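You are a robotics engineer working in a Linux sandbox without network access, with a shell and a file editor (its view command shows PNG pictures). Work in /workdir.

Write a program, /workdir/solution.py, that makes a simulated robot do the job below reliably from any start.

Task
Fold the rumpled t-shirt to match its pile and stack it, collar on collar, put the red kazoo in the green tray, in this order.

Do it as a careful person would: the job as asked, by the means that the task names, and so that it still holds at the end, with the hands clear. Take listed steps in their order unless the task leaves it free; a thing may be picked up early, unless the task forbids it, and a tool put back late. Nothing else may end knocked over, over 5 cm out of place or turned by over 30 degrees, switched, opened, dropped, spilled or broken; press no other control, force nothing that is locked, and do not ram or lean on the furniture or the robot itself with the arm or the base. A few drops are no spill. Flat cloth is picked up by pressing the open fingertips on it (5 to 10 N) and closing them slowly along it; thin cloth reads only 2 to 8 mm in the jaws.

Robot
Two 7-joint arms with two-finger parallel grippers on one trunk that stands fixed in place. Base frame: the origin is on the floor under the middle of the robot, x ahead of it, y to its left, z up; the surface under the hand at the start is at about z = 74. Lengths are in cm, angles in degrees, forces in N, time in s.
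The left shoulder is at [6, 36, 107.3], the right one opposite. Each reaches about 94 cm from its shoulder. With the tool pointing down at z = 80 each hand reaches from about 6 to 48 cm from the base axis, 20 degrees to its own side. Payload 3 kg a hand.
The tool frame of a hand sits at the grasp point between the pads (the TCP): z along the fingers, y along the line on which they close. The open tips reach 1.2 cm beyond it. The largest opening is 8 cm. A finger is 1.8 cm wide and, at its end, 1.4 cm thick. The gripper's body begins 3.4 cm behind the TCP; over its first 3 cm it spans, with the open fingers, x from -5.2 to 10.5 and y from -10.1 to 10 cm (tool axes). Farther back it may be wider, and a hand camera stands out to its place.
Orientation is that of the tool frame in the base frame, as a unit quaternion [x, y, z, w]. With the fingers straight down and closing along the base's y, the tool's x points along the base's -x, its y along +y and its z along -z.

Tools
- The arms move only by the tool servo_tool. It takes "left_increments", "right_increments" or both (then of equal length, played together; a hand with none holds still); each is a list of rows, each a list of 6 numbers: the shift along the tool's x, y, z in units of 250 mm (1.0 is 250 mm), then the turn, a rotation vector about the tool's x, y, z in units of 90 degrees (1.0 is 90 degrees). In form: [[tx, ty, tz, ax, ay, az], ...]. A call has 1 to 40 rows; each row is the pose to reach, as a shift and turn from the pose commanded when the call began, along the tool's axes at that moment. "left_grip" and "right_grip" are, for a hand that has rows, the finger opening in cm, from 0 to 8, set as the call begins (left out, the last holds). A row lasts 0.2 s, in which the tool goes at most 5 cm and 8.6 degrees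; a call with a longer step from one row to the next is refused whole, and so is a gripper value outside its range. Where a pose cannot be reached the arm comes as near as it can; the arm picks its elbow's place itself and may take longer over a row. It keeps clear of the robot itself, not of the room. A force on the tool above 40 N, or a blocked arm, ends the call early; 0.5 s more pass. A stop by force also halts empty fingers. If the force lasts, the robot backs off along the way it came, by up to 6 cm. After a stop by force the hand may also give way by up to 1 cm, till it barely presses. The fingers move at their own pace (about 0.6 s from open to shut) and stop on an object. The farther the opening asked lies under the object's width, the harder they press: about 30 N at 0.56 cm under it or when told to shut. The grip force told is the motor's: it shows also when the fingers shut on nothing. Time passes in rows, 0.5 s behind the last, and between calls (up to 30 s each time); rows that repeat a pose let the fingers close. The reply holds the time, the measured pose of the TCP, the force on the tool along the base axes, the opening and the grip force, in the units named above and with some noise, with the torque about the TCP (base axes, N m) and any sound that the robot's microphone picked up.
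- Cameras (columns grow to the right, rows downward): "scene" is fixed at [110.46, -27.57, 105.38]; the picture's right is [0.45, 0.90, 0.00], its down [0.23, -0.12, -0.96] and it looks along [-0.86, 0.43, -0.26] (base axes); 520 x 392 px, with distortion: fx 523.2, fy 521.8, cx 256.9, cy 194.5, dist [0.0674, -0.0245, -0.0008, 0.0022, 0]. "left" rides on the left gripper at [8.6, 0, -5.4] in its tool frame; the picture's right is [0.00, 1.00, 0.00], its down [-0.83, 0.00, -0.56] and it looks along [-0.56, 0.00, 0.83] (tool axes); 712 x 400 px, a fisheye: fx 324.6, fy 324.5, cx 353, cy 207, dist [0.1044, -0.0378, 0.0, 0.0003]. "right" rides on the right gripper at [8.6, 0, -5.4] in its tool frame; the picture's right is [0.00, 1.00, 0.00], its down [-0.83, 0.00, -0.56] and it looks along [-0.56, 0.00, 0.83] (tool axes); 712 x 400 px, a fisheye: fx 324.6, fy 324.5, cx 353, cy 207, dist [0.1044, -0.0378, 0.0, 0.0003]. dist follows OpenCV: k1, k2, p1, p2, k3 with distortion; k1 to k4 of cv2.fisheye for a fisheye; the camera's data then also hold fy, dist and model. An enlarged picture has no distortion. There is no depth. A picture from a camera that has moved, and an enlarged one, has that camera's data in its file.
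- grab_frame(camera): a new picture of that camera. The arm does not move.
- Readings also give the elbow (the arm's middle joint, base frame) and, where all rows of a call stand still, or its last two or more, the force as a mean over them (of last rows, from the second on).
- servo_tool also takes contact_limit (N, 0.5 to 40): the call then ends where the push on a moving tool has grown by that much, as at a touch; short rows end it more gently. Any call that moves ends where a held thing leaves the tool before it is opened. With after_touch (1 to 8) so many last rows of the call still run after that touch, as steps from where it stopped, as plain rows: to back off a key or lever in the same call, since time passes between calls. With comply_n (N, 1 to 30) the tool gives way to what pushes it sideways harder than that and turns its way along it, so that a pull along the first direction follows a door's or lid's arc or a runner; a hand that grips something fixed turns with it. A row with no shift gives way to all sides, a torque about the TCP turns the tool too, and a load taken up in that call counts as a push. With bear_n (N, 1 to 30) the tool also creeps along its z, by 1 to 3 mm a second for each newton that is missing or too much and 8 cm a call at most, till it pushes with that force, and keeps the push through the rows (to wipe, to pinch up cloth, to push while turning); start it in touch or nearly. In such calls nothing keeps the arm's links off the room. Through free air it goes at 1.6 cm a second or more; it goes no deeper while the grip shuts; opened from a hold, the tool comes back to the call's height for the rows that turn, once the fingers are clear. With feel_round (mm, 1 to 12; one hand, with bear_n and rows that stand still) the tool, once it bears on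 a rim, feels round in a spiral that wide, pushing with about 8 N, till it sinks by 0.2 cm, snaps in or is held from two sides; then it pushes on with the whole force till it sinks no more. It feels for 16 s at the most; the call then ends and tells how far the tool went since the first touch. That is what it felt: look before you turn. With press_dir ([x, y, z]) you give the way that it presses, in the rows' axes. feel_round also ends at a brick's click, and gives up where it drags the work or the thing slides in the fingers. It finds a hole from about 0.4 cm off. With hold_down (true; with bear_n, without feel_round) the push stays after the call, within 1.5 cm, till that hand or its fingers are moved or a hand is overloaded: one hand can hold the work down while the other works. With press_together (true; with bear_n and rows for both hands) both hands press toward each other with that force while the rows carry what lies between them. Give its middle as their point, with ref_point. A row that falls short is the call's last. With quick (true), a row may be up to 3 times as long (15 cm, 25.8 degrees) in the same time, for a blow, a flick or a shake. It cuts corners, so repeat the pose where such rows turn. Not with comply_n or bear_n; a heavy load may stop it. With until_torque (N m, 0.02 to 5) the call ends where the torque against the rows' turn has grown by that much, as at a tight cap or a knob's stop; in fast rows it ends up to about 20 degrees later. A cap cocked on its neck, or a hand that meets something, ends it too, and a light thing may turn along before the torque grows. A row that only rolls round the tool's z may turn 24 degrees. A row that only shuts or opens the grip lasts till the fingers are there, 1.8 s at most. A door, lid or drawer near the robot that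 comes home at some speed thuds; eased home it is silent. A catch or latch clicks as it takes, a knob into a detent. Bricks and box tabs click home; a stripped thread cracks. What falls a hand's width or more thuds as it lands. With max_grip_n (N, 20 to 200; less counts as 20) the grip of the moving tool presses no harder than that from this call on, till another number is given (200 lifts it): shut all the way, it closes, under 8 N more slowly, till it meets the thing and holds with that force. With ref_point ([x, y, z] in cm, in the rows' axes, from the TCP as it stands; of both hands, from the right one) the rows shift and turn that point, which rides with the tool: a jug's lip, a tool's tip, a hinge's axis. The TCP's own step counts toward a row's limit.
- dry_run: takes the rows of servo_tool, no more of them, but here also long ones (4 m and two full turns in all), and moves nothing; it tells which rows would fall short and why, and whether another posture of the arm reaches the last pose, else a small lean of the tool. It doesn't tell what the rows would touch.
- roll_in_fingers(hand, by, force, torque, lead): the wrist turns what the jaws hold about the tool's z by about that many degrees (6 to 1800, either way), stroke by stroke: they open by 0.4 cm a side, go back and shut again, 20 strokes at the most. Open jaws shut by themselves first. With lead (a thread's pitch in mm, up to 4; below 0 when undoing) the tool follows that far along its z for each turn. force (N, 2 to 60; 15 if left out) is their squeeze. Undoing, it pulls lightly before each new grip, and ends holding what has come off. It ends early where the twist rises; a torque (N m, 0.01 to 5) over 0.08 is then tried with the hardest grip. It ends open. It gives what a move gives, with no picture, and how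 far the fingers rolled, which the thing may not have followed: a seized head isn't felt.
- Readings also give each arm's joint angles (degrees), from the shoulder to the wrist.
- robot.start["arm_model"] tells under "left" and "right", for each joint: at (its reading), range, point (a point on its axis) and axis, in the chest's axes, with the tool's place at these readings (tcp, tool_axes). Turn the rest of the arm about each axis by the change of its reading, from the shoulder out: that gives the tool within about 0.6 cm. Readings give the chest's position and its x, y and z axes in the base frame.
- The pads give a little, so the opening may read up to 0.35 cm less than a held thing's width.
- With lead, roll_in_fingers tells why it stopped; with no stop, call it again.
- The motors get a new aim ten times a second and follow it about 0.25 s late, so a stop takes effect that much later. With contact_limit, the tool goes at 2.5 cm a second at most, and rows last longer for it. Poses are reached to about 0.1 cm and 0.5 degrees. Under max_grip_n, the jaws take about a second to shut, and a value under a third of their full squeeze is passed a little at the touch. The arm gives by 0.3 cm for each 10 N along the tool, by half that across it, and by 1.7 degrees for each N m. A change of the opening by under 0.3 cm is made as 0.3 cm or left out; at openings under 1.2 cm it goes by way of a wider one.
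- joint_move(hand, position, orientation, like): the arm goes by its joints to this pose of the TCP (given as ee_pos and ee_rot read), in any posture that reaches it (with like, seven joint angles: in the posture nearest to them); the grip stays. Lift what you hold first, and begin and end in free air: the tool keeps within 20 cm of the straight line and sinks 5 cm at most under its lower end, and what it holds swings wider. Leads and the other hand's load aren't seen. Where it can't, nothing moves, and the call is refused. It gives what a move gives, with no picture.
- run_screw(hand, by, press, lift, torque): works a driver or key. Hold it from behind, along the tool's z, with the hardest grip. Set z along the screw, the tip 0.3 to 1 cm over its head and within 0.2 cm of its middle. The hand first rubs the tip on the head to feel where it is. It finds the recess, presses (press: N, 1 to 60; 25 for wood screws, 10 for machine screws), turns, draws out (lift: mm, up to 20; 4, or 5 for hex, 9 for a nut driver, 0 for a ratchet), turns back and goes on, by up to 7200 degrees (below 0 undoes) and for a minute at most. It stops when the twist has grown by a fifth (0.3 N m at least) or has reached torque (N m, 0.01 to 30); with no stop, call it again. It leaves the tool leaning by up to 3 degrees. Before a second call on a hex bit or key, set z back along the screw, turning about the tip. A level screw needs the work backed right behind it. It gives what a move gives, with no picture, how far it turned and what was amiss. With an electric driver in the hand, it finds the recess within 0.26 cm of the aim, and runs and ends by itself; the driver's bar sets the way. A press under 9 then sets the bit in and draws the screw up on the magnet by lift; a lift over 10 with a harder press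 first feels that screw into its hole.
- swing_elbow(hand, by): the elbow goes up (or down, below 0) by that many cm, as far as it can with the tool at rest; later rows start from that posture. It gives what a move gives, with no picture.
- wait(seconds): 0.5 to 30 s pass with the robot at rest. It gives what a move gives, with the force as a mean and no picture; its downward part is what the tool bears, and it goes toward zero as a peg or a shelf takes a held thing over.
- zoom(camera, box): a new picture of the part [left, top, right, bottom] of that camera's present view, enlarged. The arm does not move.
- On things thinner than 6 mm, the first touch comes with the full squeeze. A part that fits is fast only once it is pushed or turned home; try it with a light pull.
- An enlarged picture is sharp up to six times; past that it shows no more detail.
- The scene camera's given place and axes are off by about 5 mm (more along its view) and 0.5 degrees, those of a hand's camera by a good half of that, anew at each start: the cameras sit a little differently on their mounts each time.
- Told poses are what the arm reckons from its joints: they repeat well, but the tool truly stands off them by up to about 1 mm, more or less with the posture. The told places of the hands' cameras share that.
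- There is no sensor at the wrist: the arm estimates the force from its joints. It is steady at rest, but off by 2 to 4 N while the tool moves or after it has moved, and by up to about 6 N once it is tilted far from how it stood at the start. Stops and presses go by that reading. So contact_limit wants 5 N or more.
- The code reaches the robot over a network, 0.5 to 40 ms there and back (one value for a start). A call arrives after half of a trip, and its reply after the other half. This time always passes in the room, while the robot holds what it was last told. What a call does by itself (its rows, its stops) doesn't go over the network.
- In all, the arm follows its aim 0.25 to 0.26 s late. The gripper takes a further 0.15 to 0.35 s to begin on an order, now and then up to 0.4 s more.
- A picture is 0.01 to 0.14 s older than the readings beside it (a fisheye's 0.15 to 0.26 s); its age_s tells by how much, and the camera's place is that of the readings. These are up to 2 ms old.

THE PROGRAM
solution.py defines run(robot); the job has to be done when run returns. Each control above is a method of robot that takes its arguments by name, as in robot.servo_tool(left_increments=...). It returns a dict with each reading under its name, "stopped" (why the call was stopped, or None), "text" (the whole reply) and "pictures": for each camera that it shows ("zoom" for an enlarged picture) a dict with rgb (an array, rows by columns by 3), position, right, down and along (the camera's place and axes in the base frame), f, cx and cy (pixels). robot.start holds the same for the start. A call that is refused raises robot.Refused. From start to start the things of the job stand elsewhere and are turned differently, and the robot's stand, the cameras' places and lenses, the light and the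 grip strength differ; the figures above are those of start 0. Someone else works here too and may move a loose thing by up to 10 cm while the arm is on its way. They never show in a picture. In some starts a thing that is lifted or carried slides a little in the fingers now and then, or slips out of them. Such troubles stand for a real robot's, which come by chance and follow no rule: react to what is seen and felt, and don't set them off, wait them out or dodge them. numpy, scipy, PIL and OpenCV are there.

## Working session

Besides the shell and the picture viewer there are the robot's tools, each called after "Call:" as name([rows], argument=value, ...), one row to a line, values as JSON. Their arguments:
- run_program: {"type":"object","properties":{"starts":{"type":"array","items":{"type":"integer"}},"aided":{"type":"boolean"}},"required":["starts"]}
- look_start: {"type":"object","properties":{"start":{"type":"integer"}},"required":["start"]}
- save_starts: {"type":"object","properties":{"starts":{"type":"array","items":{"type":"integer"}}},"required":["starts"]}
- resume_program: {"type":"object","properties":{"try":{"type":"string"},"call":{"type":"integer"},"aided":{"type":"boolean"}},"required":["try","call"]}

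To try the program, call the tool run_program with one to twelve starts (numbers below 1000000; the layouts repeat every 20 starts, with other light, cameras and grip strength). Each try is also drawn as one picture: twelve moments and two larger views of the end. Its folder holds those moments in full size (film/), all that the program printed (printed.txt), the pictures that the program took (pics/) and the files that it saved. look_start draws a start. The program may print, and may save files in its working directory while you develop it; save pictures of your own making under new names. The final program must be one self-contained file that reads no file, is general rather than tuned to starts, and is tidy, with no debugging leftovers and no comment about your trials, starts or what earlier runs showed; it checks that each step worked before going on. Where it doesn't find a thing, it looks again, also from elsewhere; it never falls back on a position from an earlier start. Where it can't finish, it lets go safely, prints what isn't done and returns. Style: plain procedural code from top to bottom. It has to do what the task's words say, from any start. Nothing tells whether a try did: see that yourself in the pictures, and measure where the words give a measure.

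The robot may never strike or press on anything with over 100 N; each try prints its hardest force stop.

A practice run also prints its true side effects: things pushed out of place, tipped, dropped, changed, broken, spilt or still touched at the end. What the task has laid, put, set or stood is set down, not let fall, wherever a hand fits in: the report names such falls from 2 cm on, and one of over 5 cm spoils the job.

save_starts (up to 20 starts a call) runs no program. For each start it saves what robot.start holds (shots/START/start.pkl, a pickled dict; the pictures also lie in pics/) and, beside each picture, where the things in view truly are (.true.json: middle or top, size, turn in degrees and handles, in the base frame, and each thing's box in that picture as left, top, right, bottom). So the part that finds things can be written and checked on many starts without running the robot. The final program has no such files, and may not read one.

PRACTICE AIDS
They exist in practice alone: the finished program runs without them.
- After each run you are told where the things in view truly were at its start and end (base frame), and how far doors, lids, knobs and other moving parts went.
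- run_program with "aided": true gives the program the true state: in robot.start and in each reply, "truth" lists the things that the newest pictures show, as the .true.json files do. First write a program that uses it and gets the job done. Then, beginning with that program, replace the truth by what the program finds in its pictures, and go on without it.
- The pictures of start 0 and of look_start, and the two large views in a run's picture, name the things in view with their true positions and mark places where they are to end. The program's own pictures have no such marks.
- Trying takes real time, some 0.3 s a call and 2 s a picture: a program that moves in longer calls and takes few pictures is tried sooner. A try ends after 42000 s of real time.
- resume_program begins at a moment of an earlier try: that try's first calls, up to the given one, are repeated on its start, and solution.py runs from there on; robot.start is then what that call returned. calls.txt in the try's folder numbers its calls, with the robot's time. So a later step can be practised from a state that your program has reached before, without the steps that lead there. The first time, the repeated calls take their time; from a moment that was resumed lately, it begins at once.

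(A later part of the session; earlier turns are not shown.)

```bash
cd /workdir && python3 -c "
import json,pickle
for i in range(9,20):
    s=pickle.load(open(f'shots/{i}/start.pkl','rb'))
    d={}
    for c in ('scene','left','right'):
        for t in json.load(open(f'shots/{i}/pics/000_{c}.true.json'))['things']:
            t.pop('box',None)
            if 'top' in t: continue
            d[t['name']]=t
    print(i,s['left_ee_pos'],s['right_ee_pos'],s['pictures']['scene']['position'])
    for k,t in d.items():
        if 'own_corners' in t: print('    ',k,t['centre'],t['lies_open'],t['top_z'])
        elif 'size' in t: print('    ',k,t['centre'],t['size'],t['yaw'],t['foot_top_z'])
        else: print('    ',t)
"
```

```text
9 [56.72, 39.05, 99.47] [55.71, -11.72, 98.22] [ 37.58 126.44 112.28]
     orange t-shirt [50.2, -6.3, 76.7] 0.24 81.7
     red kazoo [44.9, 26.8, 75.3] [11.2, 2.3, 2.7] -70.0 [74.0, 76.7]
     blue kazoo [54.5, 28.2, 75.3] [11.2, 2.3, 2.7] -83.0 [74.0, 76.7]
     folded orange t-shirt [43.0, -36.5, 75.8] [18.9, 22.9, 2.1] -74.0 [74.8, 76.9]
     shirt board [43.0, -36.3, 74.4] [21.0, 24.0, 0.8] -73.0 [74.0, 74.8]
     {'name': 'yellow mailer left inner wall', 'centre': [66.5, 43.6, 64.3], 'handles': [[66.5, 46.4, 64.3]], 'moves': 'turns', 'axis': [1.0, 0.0, 0.0], 'pivot': [66.5, 39.9, 64.3], 'now': 0.0, 'shut_open': [90.0, 0.0]}
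     green tray [32.0, 22.8, 75.2] [16.0, 11.0, 2.5] -71.0 [74.0, 76.5]
10 [50.31, 22.36, 97.2] [59.35, -17.02, 99.41] [ 84.99 -57.14 118.77]
     orange t-shirt [60.2, -11.3, 76.7] 0.24 81.7
     red kazoo [54.1, 23.5, 75.3] [11.2, 2.3, 2.7] -86.0 [74.0, 76.7]
     green tray [41.0, 20.8, 75.2] [16.0, 11.0, 2.5] -83.0 [74.0, 76.5]
     blue kazoo [63.7, 22.7, 75.3] [11.2, 2.3, 2.7] -93.0 [74.0, 76.7]
     folded orange t-shirt [52.7, -49.8, 75.8] [18.9, 22.9, 2.1] -72.0 [74.8, 76.9]
     shirt board [52.7, -49.6, 74.4] [21.0, 24.0, 0.8] -71.0 [74.0, 74.8]
11 [52.25, 33.48, 99.46] [55.98, -20.49, 98.45] [ 18.58  76.63 121.5 ]
     orange t-shirt [52.9, -12.5, 76.8] 0.2 81.3
     red kazoo [50.8, 21.0, 75.3] [11.2, 2.3, 2.7] -99.0 [74.0, 76.7]
     blue kazoo [56.6, 24.6, 75.3] [11.2, 2.3, 2.7] -95.0 [74.0, 76.7]
     green tray [39.6, 22.6, 75.2] [16.0, 11.0, 2.5] -76.0 [74.0, 76.5]
     folded orange t-shirt [47.2, -47.9, 75.8] [18.9, 22.9, 2.1] -57.0 [74.8, 76.9]
     shirt board [47.1, -47.7, 74.4] [21.0, 24.0, 0.8] -56.0 [74.0, 74.8]
12 [54.97, 36.42, 96.86] [65.18, -20.09, 96.81] [116.36 -11.59 115.68]
     orange t-shirt [53.0, -12.2, 76.8] 0.2 81.3
     red kazoo [49.2, 29.0, 75.3] [11.2, 2.3, 2.7] -106.0 [74.0, 76.7]
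     blue kazoo [58.7, 22.9, 75.3] [11.2, 2.3, 2.7] -81.0 [74.0, 76.7]
     green tray [36.6, 25.6, 75.2] [16.0, 11.0, 2.5] -90.0 [74.0, 76.5]
     folded orange t-shirt [46.9, -53.8, 75.8] [18.9, 22.9, 2.1] -125.0 [74.8, 76.9]
     shirt board [47.1, -53.6, 74.4] [21.0, 24.0, 0.8] -124.0 [74.0, 74.8]
13 [56.8, 28.21, 100.35] [56.59, -27.59, 95.21] [  34.92 -109.07  123.85]
     orange t-shirt [60.6, -18.1, 76.7] 0.24 81.7
     red kazoo [54.1, 19.2, 75.3] [11.2, 2.3, 2.7] -84.0 [74.0, 76.7]
     blue kazoo [64.3, 18.8, 75.3] [11.2, 2.3, 2.7] -86.0 [74.0, 76.7]
     folded orange t-shirt [53.0, -52.3, 75.8] [18.9, 22.9, 2.1] -55.0 [74.8, 76.9]
     green tray [42.9, 15.6, 75.2] [16.0, 11.0, 2.5] -74.0 [74.0, 76.5]
     shirt board [53.0, -52.1, 74.4] [21.0, 24.0, 0.8] -53.0 [74.0, 74.8]
14 [55.29, 35.86, 96.32] [48.03, -6.86, 100.07] [ 93.19 -85.69 121.9 ]
     orange t-shirt [53.1, -6.9, 76.8] 0.2 81.3
     red kazoo [48.7, 33.0, 75.3] [11.2, 2.3, 2.7] -45.0 [74.0, 76.7]
     blue kazoo [59.2, 30.7, 75.3] [11.2, 2.3, 2.7] -96.0 [74.0, 76.7]
     green tray [36.2, 29.8, 75.2] [16.0, 11.0, 2.5] -85.0 [74.0, 76.5]
     folded orange t-shirt [47.6, -38.2, 75.8] [18.9, 22.9, 2.1] -86.0 [74.8, 76.9]
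     shirt board [47.6, -38.0, 74.4] [21.0, 24.0, 0.8] -84.0 [74.0, 74.8]
15 [57.07, 25.79, 98.54] [57.43, -11.82, 98.27] [ 98.43 -38.58 108.43]
     orange t-shirt [48.3, -13.3, 76.8] 0.2 81.3
     red kazoo [46.0, 25.6, 75.3] [11.2, 2.3, 2.7] -96.0 [74.0, 76.7]
     blue kazoo [54.8, 25.2, 75.3] [11.2, 2.3, 2.7] -92.0 [74.0, 76.7]
     green tray [33.9, 25.2, 75.2] [16.0, 11.0, 2.5] -109.0 [74.0, 76.5]
16 [63.53, 26.96, 96.73] [57.49, -28.96, 102.67] [  5.69 -73.24 113.92]
     orange t-shirt [55.1, -22.3, 76.8] 0.2 81.3
     red kazoo [49.1, 12.0, 75.3] [11.2, 2.3, 2.7] -116.0 [74.0, 76.7]
     blue kazoo [58.4, 16.3, 75.3] [11.2, 2.3, 2.7] -81.0 [74.0, 76.7]
     green tray [36.2, 16.2, 75.2] [16.0, 11.0, 2.5] -97.0 [74.0, 76.5]
     folded orange t-shirt [49.2, -59.9, 75.8] [18.9, 22.9, 2.1] -113.0 [74.8, 76.9]
     shirt board [49.3, -59.7, 74.4] [21.0, 24.0, 0.8] -112.0 [74.0, 74.8]
17 [55.39, 26.35, 102.6] [58.69, -18.46, 101.03] [  2.39  71.46 119.83]
     orange t-shirt [53.0, -12.1, 76.8] 0.2 81.3
     red kazoo [49.3, 25.0, 75.3] [11.2, 2.3, 2.7] -95.0 [74.0, 76.7]
     blue kazoo [58.3, 23.7, 75.3] [11.2, 2.3, 2.7] -116.0 [74.0, 76.7]
     green tray [37.0, 20.0, 75.2] [16.0, 11.0, 2.5] -110.0 [74.0, 76.5]
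     folded orange t-shirt [46.6, -54.1, 77.9] [18.9, 22.9, 2.1] -70.0 [76.9, 78.9]
18 [47.05, 22.92, 97.79] [59.55, -14.46, 104.78] [ 91.24  61.72 118.1 ]
     orange t-shirt [53.0, -6.1, 76.7] 0.24 81.7
     red kazoo [51.1, 26.0, 75.3] [11.2, 2.3, 2.7] 92.0 [74.0, 76.7]
     green tray [40.2, 24.2, 75.2] [16.0, 11.0, 2.5] -78.0 [74.0, 76.5]
     blue kazoo [59.9, 28.0, 75.3] [11.2, 2.3, 2.7] -97.0 [74.0, 76.7]
     folded orange t-shirt [47.8, -46.4, 75.8] [18.9, 22.9, 2.1] -79.0 [74.8, 76.9]
19 [47.75, 20.31, 102.28] [48.26, -20.23, 95.38] [ 21.07 -72.65 105.77]
     orange t-shirt [58.3, -16.0, 76.7] 0.24 81.7
     red kazoo [56.6, 22.0, 75.3] [11.2, 2.3, 2.7] 110.0 [74.0, 76.7]
     green tray [43.6, 17.3, 75.2] [16.0, 11.0, 2.5] -73.0 [74.0, 76.5]
     blue kazoo [64.7, 21.5, 75.3] [11.2, 2.3, 2.7] -101.0 [74.0, 76.7]
     folded orange t-shirt [53.6, -48.9, 75.8] [18.9, 22.9, 2.1] -72.0 [74.8, 76.9]
     shirt board [53.6, -48.7, 74.4] [21.0, 24.0, 0.8] -71.0 [74.0, 74.8]
```

Call:
look_start(start=3)

```text
time_s: 0.0
left_ee_pos: [48.5, 27.35, 100.88]
left_ee_rot: [0.0, 1.0, 0.0, 0.0]
left_ft_force: [0.0, 0.0, 0.0]
left_torque: [0.0, 0.0, 0.0]
left_finger_gap: 8.0
left_finger_force: 0.1
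left_joint angles: [5.3, -15.0, 6.1, 144.9, 2.0, 49.9, 9.9]
left_elbow: [5.7, 35.2, 139.91]
right_ee_pos: [57.69, -9.02, 96.55]
right_ee_rot: [0.001, 1.0, 0.001, 0.0]
right_ft_force: [0.0, 0.0, 0.0]
right_torque: [0.0, 0.0, 0.0]
right_finger_gap: 8.0
right_finger_force: 0.1
right_joint angles: [22.4, 13.0, 5.3, 118.1, -1.5, 48.9, 28.7]
right_elbow: [19.7, -29.49, 136.19]
chest position: [0.02, 0.02, 107.3]
chest axes: [[1.0, 0.0, 0.0], [0.0, 1.0, 0.0], [0.0, 0.0, 1.0]]
pictures: runs/002_start3/pics/000_scene.png, runs/002_start3/pics/000_right.png, runs/002_start3/pics/000_left.png
```

View /workdir/runs/002_start3/pics/000_scene.png

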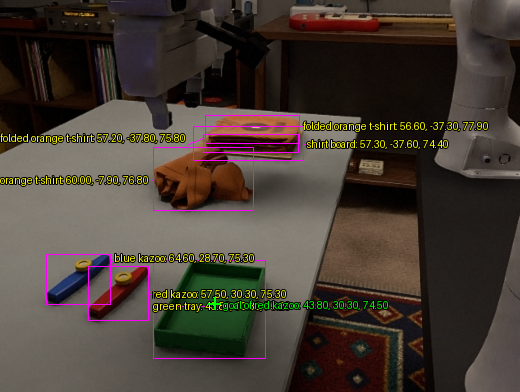

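View /workdir/runs/002_start3/pics/000_right.png

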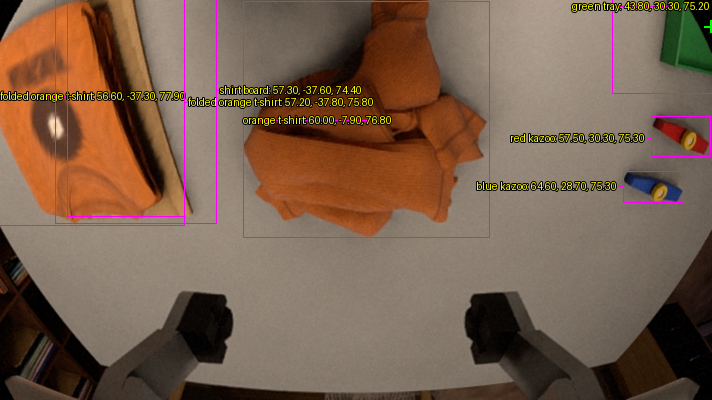

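```bash
cd /workdir && cat > dev/lib0.py <<'E'
import time, pickle
import numpy as np, cv2
from scipy.spatial.transform import Rotation as Rot, Slerp
TZ=74.0
class S: pass
def init(robot):
    S.robot=robot; S.r=robot.start; S.n=0
def upd(r):
    if 'left_ee_pos' in r: S.r=r
    return r
def pose(h):
    return np.array(S.r[h+'_ee_pos'],float), Rot.from_quat(S.r[h+'_ee_rot'])
R0=Rot.from_quat([0,1,0,0])
def ori(yaw=0,pitch=0,roll=0):
    # pitch>0: fingers lean toward the camera's side (camera looks more downward)
    return Rot.from_euler('z',yaw,degrees=True)*Rot.from_euler('x',roll,degrees=True)*Rot.from_euler('y',pitch,degrees=True)*R0
def rows_of(h,poses):
    p0,R=pose(h)
    return [list(R.inv().apply(p-p0)/25)+list((R.inv()*Q).as_rotvec(degrees=True)/90) for p,Q in poses]
def path(wps,step=4.0,astep=8.0,hold=0,ease=True):
    """wps: {hand:[(p,R),...]} -> {hand:[poses]}"""
    out={h:[] for h in wps}; cur={h:pose(h) for h in wps}
    for k in range(len(next(iter(wps.values())))):
        tg={h:(np.array(wps[h][k][0],float) if wps[h][k][0] is not None else cur[h][0], wps[h][k][1] if wps[h][k][1] is not None else cur[h][1]) for h in wps}
        n=max(1,max(int(np.ceil(max(np.linalg.norm(tg[h][0]-cur[h][0])/step,np.degrees((cur[h][1].inv()*tg[h][1]).magnitude())/astep))) for h in wps))
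        for h in wps:
            rv=(cur[h][1].inv()*tg[h][1]).as_rotvec()
            for i in range(1,n+1):
                out[h].append((cur[h][0]+(tg[h][0]-cur[h][0])*i/n,cur[h][1]*Rot.from_rotvec(rv*i/n)))
        cur=tg
    for h in wps: out[h]+= [out[h][-1]]*hold
    return out
def play(P,grip=None,**kw):
    n=len(next(iter(P.values())))
    for a in range(0,n,40):
        args={h+'_increments':rows_of(h,P[h][a:a+40]) for h in P}
        if grip is not None:
            for h in P: args[h+'_grip']=grip[h] if isinstance(grip,dict) else grip
        t=time.time()
        r=upd(S.robot.servo_tool(**args,**kw)); S.n+=1
        print(f"[{S.n}] t={r['time_s']} real {time.time()-t:.1f}",' '.join(f"{h[0]}:{r[h+'_ee_pos']} F{r[h+'_ft_force']} g{r[h+'_finger_gap']}" for h in P),r['stopped'] or '',flush=True)
        if r['stopped']: break
    return r
def go(grip=None,step=4.0,astep=8.0,hold=0,left=None,right=None,**kw):
    w={}
    for h,v in (('left',left),('right',right)):
        if v is not None: w[h]=v if isinstance(v,list) else [v]
    return play(path(w,step,astep,hold),grip,**kw)
def grab(c):
    r=S.robot.grab_frame(camera=c); S.n+=1; S.last=r
    return r['pictures'][c]
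def zoom(c,box):
    r=S.robot.zoom(camera=c,box=[int(b) for b in box]); S.n+=1; S.last=r
    return r['pictures']['zoom']
def truth(r=None,name='orange t-shirt'):
    t=(r or S.last).get('truth')
    if t is None: return None
    if isinstance(t,dict): t=t['things']
    for x in t:
        if x['name']==name: return x
def project(pic,P):
    d=np.asarray(P,float)-np.asarray(pic['position'])
    x,y,z=d@np.asarray(pic['right']),d@np.asarray(pic['down']),d@np.asarray(pic['along'])
    f=pic['f']; fy=pic.get('fy',f); k=pic.get('dist')
    if pic.get('model')=='fisheye':
        r=np.hypot(x,y)+1e-9; th=np.arctan2(r,z)
        s=th*(1+k[0]*th**2+k[1]*th**4+k[2]*th**6+k[3]*th**8)/r
        u,v=x*s,y*s; bad=th>1.35
    else:
        bad=z<1; z=np.maximum(z,1); u,v=x/z,y/z
        if k is not None and len(k)==5:
            r2=u*u+v*v; bad=bad|(r2>1.0); g=1+k[0]*r2+k[1]*r2**2+k[4]*r2**3
            u,v=u*g+2*k[2]*u*v+k[3]*(r2+2*u*u),v*g+k[2]*(r2+2*v*v)+2*k[3]*u*v
    return np.stack([np.where(bad,-1e4,f*u+pic['cx']),np.where(bad,-1e4,fy*v+pic['cy'])],-1)
def ortho(pic,z=TZ,x0=15,x1=110,y0=-90,y1=60,res=0.15):
    xs=np.arange(x0,x1,res); ys=np.arange(y0,y1,res)
    X,Y=np.meshgrid(xs,ys,indexing='ij')
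    uv=project(pic,np.stack([X,Y,np.full_like(X,z)],-1)).astype(np.float32)
    return cv2.remap(pic['rgb'],uv[...,0],uv[...,1],cv2.INTER_LINEAR)
E
cat > dev/mk.sh <<'E'
#!/bin/bash
cat "$@" > /workdir/solution.py
E
chmod +x dev/mk.sh
cat > dev/e1.py <<'E'
def run(robot):
    init(robot)
    import os; print(os.getcwd(), os.listdir('.'))
    print([k for k in dir(robot) if not k.startswith('__')])
    r=go(left=([35,30,110],ori(0,20)),right=([45,-48,100],ori(0,34)))
    print(r['text']); print(r['pictures'].keys()); print(r.get('truth'))
    t=time.time(); p=grab('right'); print('grab',time.time()-t, S.last['text'],S.last.keys())
    t=time.time(); z=zoom('right',[200,50,512,350]); print('zoom',time.time()-t,{k:(v if k!='rgb' else v.shape) for k,v in z.items()})
    t=time.time(); z=zoom('right',[300,200,420,320]); print('zoom',time.time()-t,{k:(v if k!='rgb' else v.shape) for k,v in z.items()})
    r=go(right=([52,-12,120],ori(0,34)),left=([35,40,110],ori(0,20)))
    p=grab('right'); cv2.imwrite('o1.png',ortho(p)[:,:,::-1])
    z=zoom('right',[256,100,456,300])
    z=zoom('right',[0,0,712,400]); print({k:(v if k!='rgb' else v.shape) for k,v in z.items()})
    T=truth(); print(T)
    c=np.array(T['own_corners'][3])
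    go(right=([c[0]-1,c[1]-1,88],ori(0)),grip=5)
    r=go(right=([c[0]-1,c[1]-1,74.5],ori(0)),step=1,contact_limit=6); print(r['text'])
    r=go(right=(None,None),hold=6,grip=0,bear_n=7); print(r['text'])
    go(right=([52,-12,100],ori(0)))
    grab('scene'); grab('right'); print(truth())
    go(right=([52,-12,135],ori(0)),left=([40,30,100],ori(-70,-40)))
    grab('scene'); grab('left'); print(truth()); grab('right')
E
dev/mk.sh dev/lib0.py dev/e1.py
```

```text
(no output)
```

Call:
run_program(starts=[0], aided=true)

```text
start 0: the program ran to its end; ended at 29 s after 18 calls; force stops 0; side effects: kid tee is still touched; picture: runs/003_start0/film.png
truly, at the start (base frame, cm): orange t-shirt middle [54.5, -11.5, 76.8], its own corners (two of the hem, then the upper outer ends) [[56.6, -5.3, 74.2], [47.7, -7.8, 74.2], [44.9, -10.6, 74.1], [62.9, -7.5, 74.1]], the middle of its top edge [51.8, -21.4, 74.2], 20% lying open; red kazoo middle [51.7, 24.0, 75.3], turned 79.0 degrees; green tray top [36.9, 21.5, 74.5], turned -88.0 degrees; blue kazoo middle [57.5, 24.2, 75.3], turned -96.0 degrees; green tray middle [36.9, 21.5, 75.2], turned -88.0 degrees; folded orange t-shirt middle [51.6, -49.2, 77.9], turned -99.0 degrees
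truly, at the end (base frame, cm): orange t-shirt middle [49.8, -12.7, 125.0], its own corners (two of the hem, then the upper outer ends) [[45.0, -10.5, 118.7], [42.8, -16.9, 117.6], [54.2, -16.7, 107.2], [53.2, -8.9, 131.7]], the middle of its top edge [46.9, -13.1, 113.6], 12% lying open; red kazoo middle [51.7, 24.0, 75.3], turned 79.0 degrees; green tray top [36.9, 21.5, 74.5], turned -88.0 degrees; green tray middle [36.9, 21.5, 75.2], turned -88.0 degrees; blue kazoo middle [57.5, 24.2, 75.3], turned -96.0 degrees
ft_finger_force: 0.1
left_joint angles: [0.9, -33.9, -6.1, 144.1, -4.5, 90.0, -2.8]
left_elbow: [-4.8, 37.0, 138.1]
right_ee_pos: [61.95, -8.41, 76.36]
right_ee_rot: [0.001, 1.0, -0.003, -0.002]
right_ft_force: [0.1, 0.0, 2.3]
right_torque: [0.06, -0.05, 0.04]
right_finger_gap: 4.99
right_finger_force: 0.0
right_joint angles: [26.1, 40.8, 0.2, 108.3, -0.5, 31.2, 26.8]
right_elbow: [30.2, -24.19, 125.81]
right joints allow a turn about the tool's z of: [120.0, -270.0]
chest position: [-0.02, -0.0, 107.3]
chest axes: [[1.0, 0.0, 0.0002], [0.0, 1.0, 0.0], [-0.0002, 0.0, 1.0]]
stopped in row 13 (right hand): the force on the tool changed by as much as was asked; the commanded pose now lies on the row's line, as far along as the tool got
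[11] t=22.7 real 449.1 r:[61.99, -8.49, 75.99] F[-1.7, -1.5, 7.1] g0.71 
time_s: 22.7
left_ee_pos: [35.0, 39.88, 110.0]
left_ee_rot: [0.001, 0.984, -0.002, -0.177]
left_ft_force: [-0.2, 0.3, -1.5]
left_mean force: [-0.17, 0.33, -1.42]
left_torque: [-0.17, -0.09, -0.07]
left_finger_gap: 8.0
left_finger_force: 0.0
left_joint angles: [0.9, -33.9, -6.1, 144.1, -4.5, 90.0, -2.8]
left_elbow: [-4.8, 37.0, 138.1]
right_ee_pos: [61.99, -8.49, 75.99]
right_ee_rot: [0.003, 1.0, -0.001, 0.002]
right_ft_force: [-1.7, -1.5, 7.1]
right_mean force: [-1.69, -1.57, 7.1]
right_torque: [-0.04, -0.17, -0.03]
right_finger_gap: 0.71
right_finger_force: 14.4
right_joint angles: [26.1, 41.2, 0.1, 108.4, -0.5, 30.2, 26.9]
right_elbow: [30.3, -24.09, 125.59]
right joints allow a turn about the tool's z of: [120.0, -270.0]
chest position: [-0.01, -0.0, 107.3]
chest axes: [[1.0, 0.0, 0.0001], [0.0, 1.0, 0.0], [-0.0001, 0.0, 1.0]]
[12] t=24.6 real 110.7 r:[52.04, -12.14, 99.68] F[1.1, -1.2, -1.1] g0.68 
{'name': 'orange t-shirt', 'centre': [49.9, -13.1, 89.7], 'corners': [[44.4, -6.2, 89.7], [41.4, -17.9, 86.1], [55.1, -21.1, 74.2], [54.2, -9.3, 97.6]], 'top_z': 101.5, 'own_corners': [[45.1, -11.2, 83.3], [42.9, -17.0, 82.3], [54.1, -19.9, 74.1], [53.2, -8.8, 96.4]], 'lies_open': 0.12, 'neck': [46.8, -14.5, 78.4]}
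[15] t=28.4 real 207.7 l:[39.96, 30.11, 100.04] F[-1.8, -2.3, 0.2] g8.0 r:[52.02, -12.14, 135.05] F[-0.2, 0.5, -1.5] g0.71 
{'name': 'orange t-shirt', 'centre': [49.8, -12.7, 125.0], 'corners': [[44.2, -5.8, 125.3], [41.6, -17.8, 121.2], [54.4, -20.8, 122.7], [54.1, -9.3, 132.9]], 'top_z': 136.9, 'own_corners': [[45.0, -10.5, 118.7], [42.9, -17.0, 117.5], [54.1, -16.7, 107.2], [53.2, -8.9, 131.7]], 'lies_open': 0.12, 'neck': [46.9, -13.1, 113.6]}
```

```bash
cd /workdir; ls -R runs/003_start0 | head -90; cat runs/003_start0/calls.txt | cut -c1-200; grep -v -E "^(left_|right_|chest)" runs/003_start0/printed.txt | cut -c1-900
```

```text
runs/003_start0:
calls.txt
film
film.png
o1.png
pics
printed.txt
solution.py

runs/003_start0/film:
00_0s.png
01_7s.png
02_7s.png
03_16s.png
04_16s.png
05_23s.png
06_23s.png
07_25s.png
08_25s.png
09_28s.png
10_28s.png
11_29s.png

runs/003_start0/pics:
000_left.json
000_left.png
000_right.json
000_right.png
000_scene.json
000_scene.png
002_right.json
002_right.png
003_zoom.json
003_zoom.png
004_zoom.json
004_zoom.png
007_right.json
007_right.png
008_zoom.json
008_zoom.png
009_zoom.json
009_zoom.png
016_scene.json
016_scene.png
017_right.json
017_right.png
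019_scene.json
019_scene.png
020_left.json
020_left.png
021_right.json
021_right.png
1 3.1 s servo_tool
2 3.2 s grab_frame
3 3.2 s zoom
4 3.3 s zoom
5 6.8 s servo_tool
6 6.9 s grab_frame
7 7.2 s zoom
8 7.2 s zoom
9 10.3 s servo_tool
10 16.0 s servo_tool
11 22.7 s servo_tool
12 24.6 s servo_tool
13 24.7 s grab_frame
14 24.7 s grab_frame
15 28.4 s servo_tool
16 28.4 s grab_frame
17 28.5 s grab_frame
18 28.6 s grab_frame
/workdir/runs/003_start0 ['.link', 'solution.py', 'printed.txt', 'pics']
['Refused', '_answer', '_n', 'start']
[1] t=3.1 real 10.6 l:[34.99, 30.0, 109.93] F[1.5, -0.4, -1.2] g8.0 r:[45.0, -47.88, 100.01] F[1.1, 0.4, 2.1] g8.0 
time_s: 3.1
left joints allow a turn about the tool's z of: [280.0, -180.0]
right joints allow a turn about the tool's z of: [130.0, -190.0]
dict_keys([])
[{'name': 'orange t-shirt', 'centre': [54.5, -11.5, 76.8], 'corners': [[62.7, -2.8, 75.2], [43.5, -9.4, 75.1], [49.1, -22.9, 74.7], [64.4, -12.5, 77.8]], 'top_z': 81.3, 'own_corners': [[56.6, -5.3, 74.2], [47.7, -7.8, 74.2], [44.9, -10.6, 74.1], [62.9, -7.5, 74.1]], 'lies_open': 0.2, 'neck': [51.8, -21.4, 74.2]}, {'name': 'red kazoo', 'centre': [51.7, 24.0, 75.3], 'size': [11.2, 2.3, 2.7], 'yaw': 79.0, 'tilt': 0, 'foot_top_z': [74.0, 76.7]}, {'name': 'green tray', 'top': [36.9, 21.5, 74.5], 'size': [15.0, 10.0], 'yaw': -88.0}, {'name': 'folded orange t-shirt', 'centre': [51.6, -49.2, 77.9], 'size': [18.9, 22.9, 2.1], 'yaw': -99.0, 'tilt': 0, 'foot_top_z': [76.9, 78.9]}, {'name': 'folded orange t-shirt', 'centre': [52.1, -49.9, 75.8], 'size': [18.9, 22.9, 2.1], 'yaw': -102.0, 'tilt': 0, 'foot_top_z': [74.8, 76.9]}, {'name': 'shirt board', 'centre': [52.2, -49.7, 74.4], 'size': [21.0, 24.0
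grab 2.615074396133423 taken dict_keys(['stopped', 'text', 'taken', 'truth', 'pictures'])
zoom 2.3203585147857666 {'position': array([ 40.81, -47.92, 109.42]), 'right': array([ 8.e-04,  1.e+00, -5.e-04]), 'down': array([ 1.0e+00, -8.0e-04,  1.3e-03]), 'along': array([ 1.3e-03, -5.0e-04, -1.0e+00]), 'f': 655.0, 'cx': 348.1, 'cy': 373.9, 'age_s': 0.208, 'rgb': (712, 712, 3)}
zoom 2.10815691947937 {'position': array([ 40.81, -47.91, 109.42]), 'right': array([ 8.e-04,  1.e+00, -4.e-04]), 'down': array([ 1.0e+00, -8.0e-04,  1.3e-03]), 'along': array([ 1.3e-03, -4.0e-04, -1.0e+00]), 'f': 1853.1, 'cx': 313.7, 'cy': 40.4, 'age_s': 0.211, 'rgb': (712, 712, 3)}
[5] t=6.8 real 11.3 l:[35.02, 39.89, 109.99] F[-1.2, -0.2, -0.4] g8.0 r:[51.9, -12.26, 120.08] F[0.8, 0.9, 2.1] g8.0 
{'position': array([ 47.67, -12.33, 129.46]), 'right': array([0.0011, 1.    , 0.0038]), 'down': array([ 1.    , -0.0013,  0.0076]), 'along': array([ 0.0076,  0.0038, -1.    ]), 'f': 166.0, 'cx': 355.9, 'cy': 355.9, 'age_s': 0.23, 'rgb': (712, 712, 3)}
{'name': 'orange t-shirt', 'centre': [54.5, -11.5, 76.8], 'corners': [[62.7, -2.8, 75.2], [43.5, -9.4, 75.1], [49.1, -22.9, 74.7], [64.4, -12.5, 77.8]], 'top_z': 81.3, 'own_corners': [[56.6, -5.3, 74.2], [47.7, -7.8, 74.2], [44.9, -10.6, 74.1], [62.9, -7.5, 74.1]], 'lies_open': 0.2, 'neck': [51.8, -21.4, 74.2]}
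[9] t=10.3 real 7.7 r:[61.78, -8.4, 87.97] F[-0.4, -1.1, 0.3] g4.99 
[10] t=16.0 real 156.9 r:[61.95, -8.41, 76.36] F[0.1, 0.0, 2.3] g4.99 stopped in row 13 (right hand): the force on the tool changed by as much as was asked; the commanded pose now lies on the row's line, as far along as the tool got
time_s: 16.0
right joints allow a turn about the tool's z of: [120.0, -270.0]
stopped in row 13 (right hand): the force on the tool changed by as much as was asked; the commanded pose now lies on the row's line, as far along as the tool got
[11] t=22.7 real 449.1 r:[61.99, -8.49, 75.99] F[-1.7, -1.5, 7.1] g0.71 
time_s: 22.7
right joints allow a turn about the tool's z of: [120.0, -270.0]
[12] t=24.6 real 110.7 r:[52.04, -12.14, 99.68] F[1.1, -1.2, -1.1] g0.68 
{'name': 'orange t-shirt', 'centre': [49.9, -13.1, 89.7], 'corners': [[44.4, -6.2, 89.7], [41.4, -17.9, 86.1], [55.1, -21.1, 74.2], [54.2, -9.3, 97.6]], 'top_z': 101.5, 'own_corners': [[45.1, -11.2, 83.3], [42.9, -17.0, 82.3], [54.1, -19.9, 74.1], [53.2, -8.8, 96.4]], 'lies_open': 0.12, 'neck': [46.8, -14.5, 78.4]}
[15] t=28.4 real 207.7 l:[39.96, 30.11, 100.04] F[-1.8, -2.3, 0.2] g8.0 r:[52.02, -12.14, 135.05] F[-0.2, 0.5, -1.5] g0.71 
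{'name': 'orange t-shirt', 'centre': [49.8, -12.7, 125.0], 'corners': [[44.2, -5.8, 125.3], [41.6, -17.8, 121.2], [54.4, -20.8, 122.7], [54.1, -9.3, 132.9]], 'top_z': 136.9, 'own_corners': [[45.0, -10.5, 118.7], [42.9, -17.0, 117.5], [54.1, -16.7, 107.2], [53.2, -8.9, 131.7]], 'lies_open': 0.12, 'neck': [46.9, -13.1, 113.6]}
```

View /workdir/runs/003_start0/film.png

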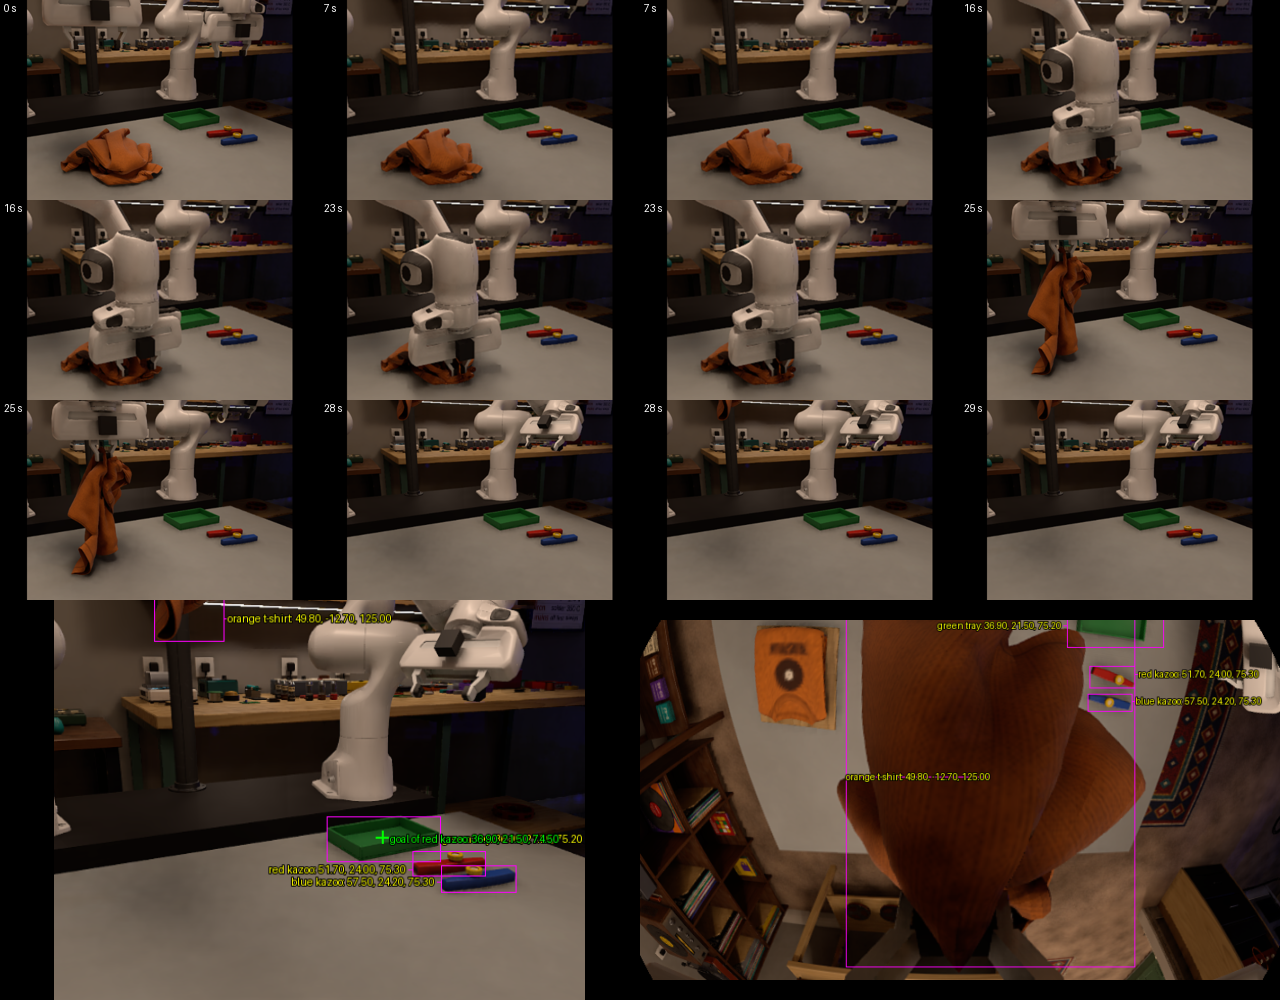

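View /workdir/runs/003_start0/pics/003_zoom.png

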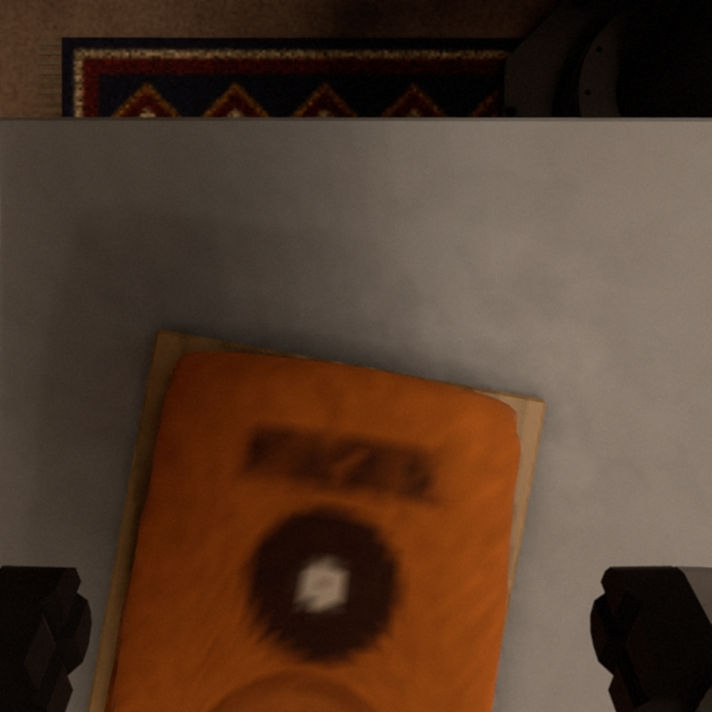

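View /workdir/runs/003_start0/pics/004_zoom.png

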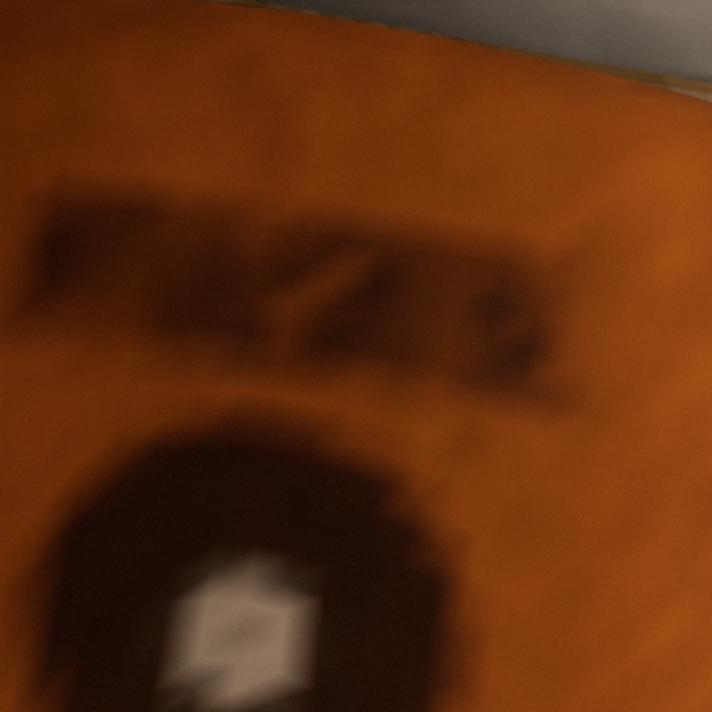

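View /workdir/runs/003_start0/pics/008_zoom.png

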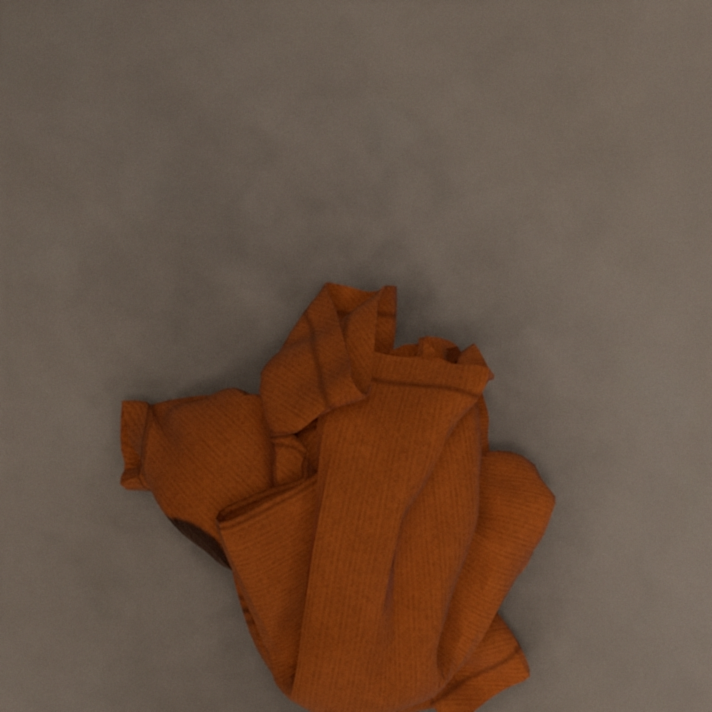

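View /workdir/runs/003_start0/o1.png

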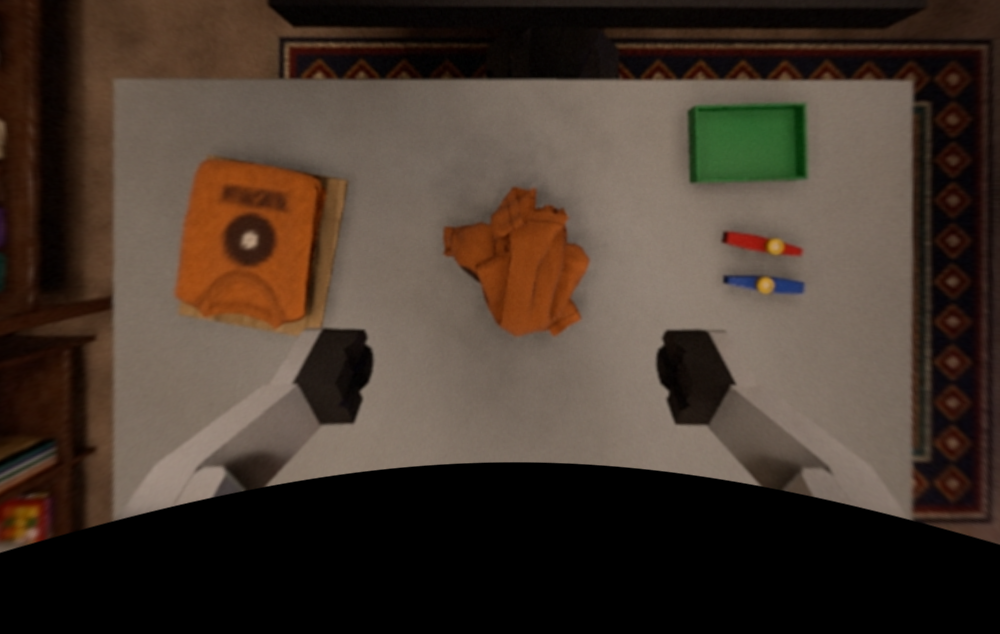

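View /workdir/runs/003_start0/pics/020_left.png

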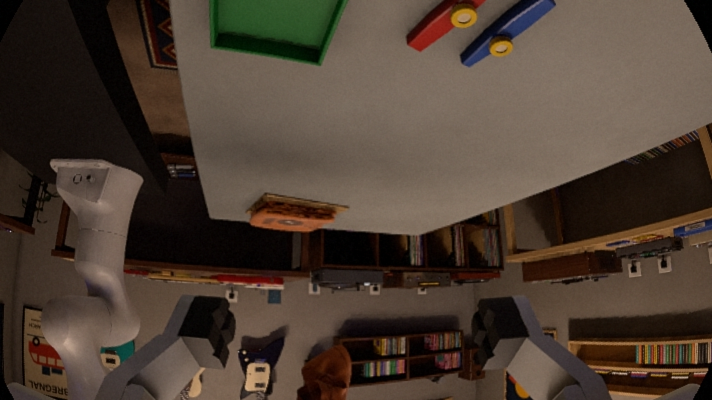

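```bash
cd /workdir && cat > dev/e2.py <<'E'
def run(robot):
    init(robot); print('T0',time.time()%100000)
    S.last=robot.start
    c=np.array(truth()['centre'])
    r=go(right=([c[0]+2,c[1],105],ori(0,34)),left=([45,30,110],ori(0,20)),step=4.9,astep=8.5)
    p=grab('right'); u,v=project(p,c)
    z=zoom('right',[u-135,v-135,u+135,v+135]); pickle.dump((z,truth()),open('z.pkl','wb'))
    print('T1',time.time()%100000)
E
dev/mk.sh dev/lib0.py dev/e2.py; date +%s | awk '{print $1%100000}'
python3 - <<'E'
import json,numpy as np
for i in range(20):
    for c in ('scene','left','right'):
        t=[t for t in json.load(open(f'shots/{i}/pics/000_{c}.true.json'))['things'] if 'own_corners' in t]
        if t: t=t[0];break
    P=np.array(t['own_corners']+[t['neck']])-t['centre']
    a=np.degrees(np.arctan2(P[:,1],P[:,0]))
    print(i,t['lies_open'],np.hypot(P[:,0],P[:,1]).round(1),P[:,2].round(1)+t['centre'][2],((a-a[4])%360).round(0),a[4].round())
E
```

```text
49322
0 0.2 [ 6.5  7.7  9.6  9.3 10.3] [74.2 74.2 74.1 74.1 74.2] [177. 257. 280. 131.   0.] -105.0
1 0.24 [ 1.1  4.9  8.9  9.2 10.6] [74.1 74.1 74.2 74.1 74.3] [244.  30.  32. 214.   0.] -15.0
2 0.24 [ 1.   4.9  8.9  9.2 10.6] [74.1 74.1 74.2 74.1 74.3] [243.  31.  32. 214.   0.] -158.0
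3 0.2 [ 6.6  7.6  9.6  9.3 10.1] [74.2 74.2 74.1 74.1 74.2] [176. 255. 280. 130.   0.] 167.0
4 0.24 [ 1.   4.9  9.   9.2 10.8] [74.1 74.1 74.2 74.1 74.3] [244.  30.  32. 215.   0.] -165.0
5 0.24 [ 1.1  5.   8.9  9.1 10.8] [74.1 74.1 74.2 74.1 74.3] [248.  30.  32. 215.   0.] 17.0
6 0.21 [ 6.6  7.7  9.6  9.4 10.2] [74.2 74.2 74.1 74.1 74.2] [175. 256. 280. 130.   0.] -26.0
7 0.2 [ 6.6  7.7  9.6  9.3 10.2] [74.2 74.2 74.1 74.1 74.2] [176. 256. 280. 130.   0.] -38.0
8 0.25 [ 1.1  4.9  8.9  9.3 10.7] [74.1 74.1 74.2 74.1 74.3] [244.  30.  32. 215.   0.] 37.0
9 0.24 [ 1.   4.9  9.   9.2 10.8] [74.1 74.1 74.2 74.1 74.3] [247.  30.  32. 215.   0.] -174.0
10 0.24 [ 1.1  4.9  9.   9.2 10.8] [74.1 74.1 74.2 74.1 74.3] [242.  30.  32. 215.   0.] -174.0
11 0.2 [ 6.5  7.7  9.6  9.3 10.2] [74.2 74.2 74.1 74.1 74.2] [176. 256. 280. 130.   0.] 9.0
12 0.2 [ 6.6  7.7  9.6  9.3 10.2] [74.2 74.2 74.1 74.1 74.2] [175. 255. 279. 130.   0.] -7.0
13 0.24 [ 1.1  4.9  9.   9.2 10.7] [74.1 74.1 74.2 74.1 74.3] [244.  30.  32. 215.   0.] 121.0
14 0.2 [ 6.6  7.8  9.7  9.3 10.2] [74.2 74.2 74.1 74.1 74.2] [177. 256. 280. 131.   0.] -21.0
15 0.2 [ 6.6  7.8  9.6  9.4 10.2] [74.2 74.2 74.1 74.1 74.2] [177. 256. 280. 131.   0.] 60.0
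16 0.2 [ 6.6  7.6  9.7  9.3 10.2] [74.2 74.2 74.1 74.1 74.2] [176. 256. 280. 130.   0.] -160.0
17 0.2 [ 6.6  7.7  9.7  9.2 10.1] [74.2 74.2 74.1 74.1 74.2] [177. 256. 280. 131.   0.] -10.0
18 0.24 [ 1.   5.   9.   9.2 10.7] [74.1 74.1 74.2 74.1 74.3] [244.  30.  31. 214.   0.] -93.0
19 0.24 [ 1.1  4.9  8.9  9.2 10.7] [74.1 74.1 74.2 74.1 74.3] [243.  31.  32. 214.   0.] -104.0
```

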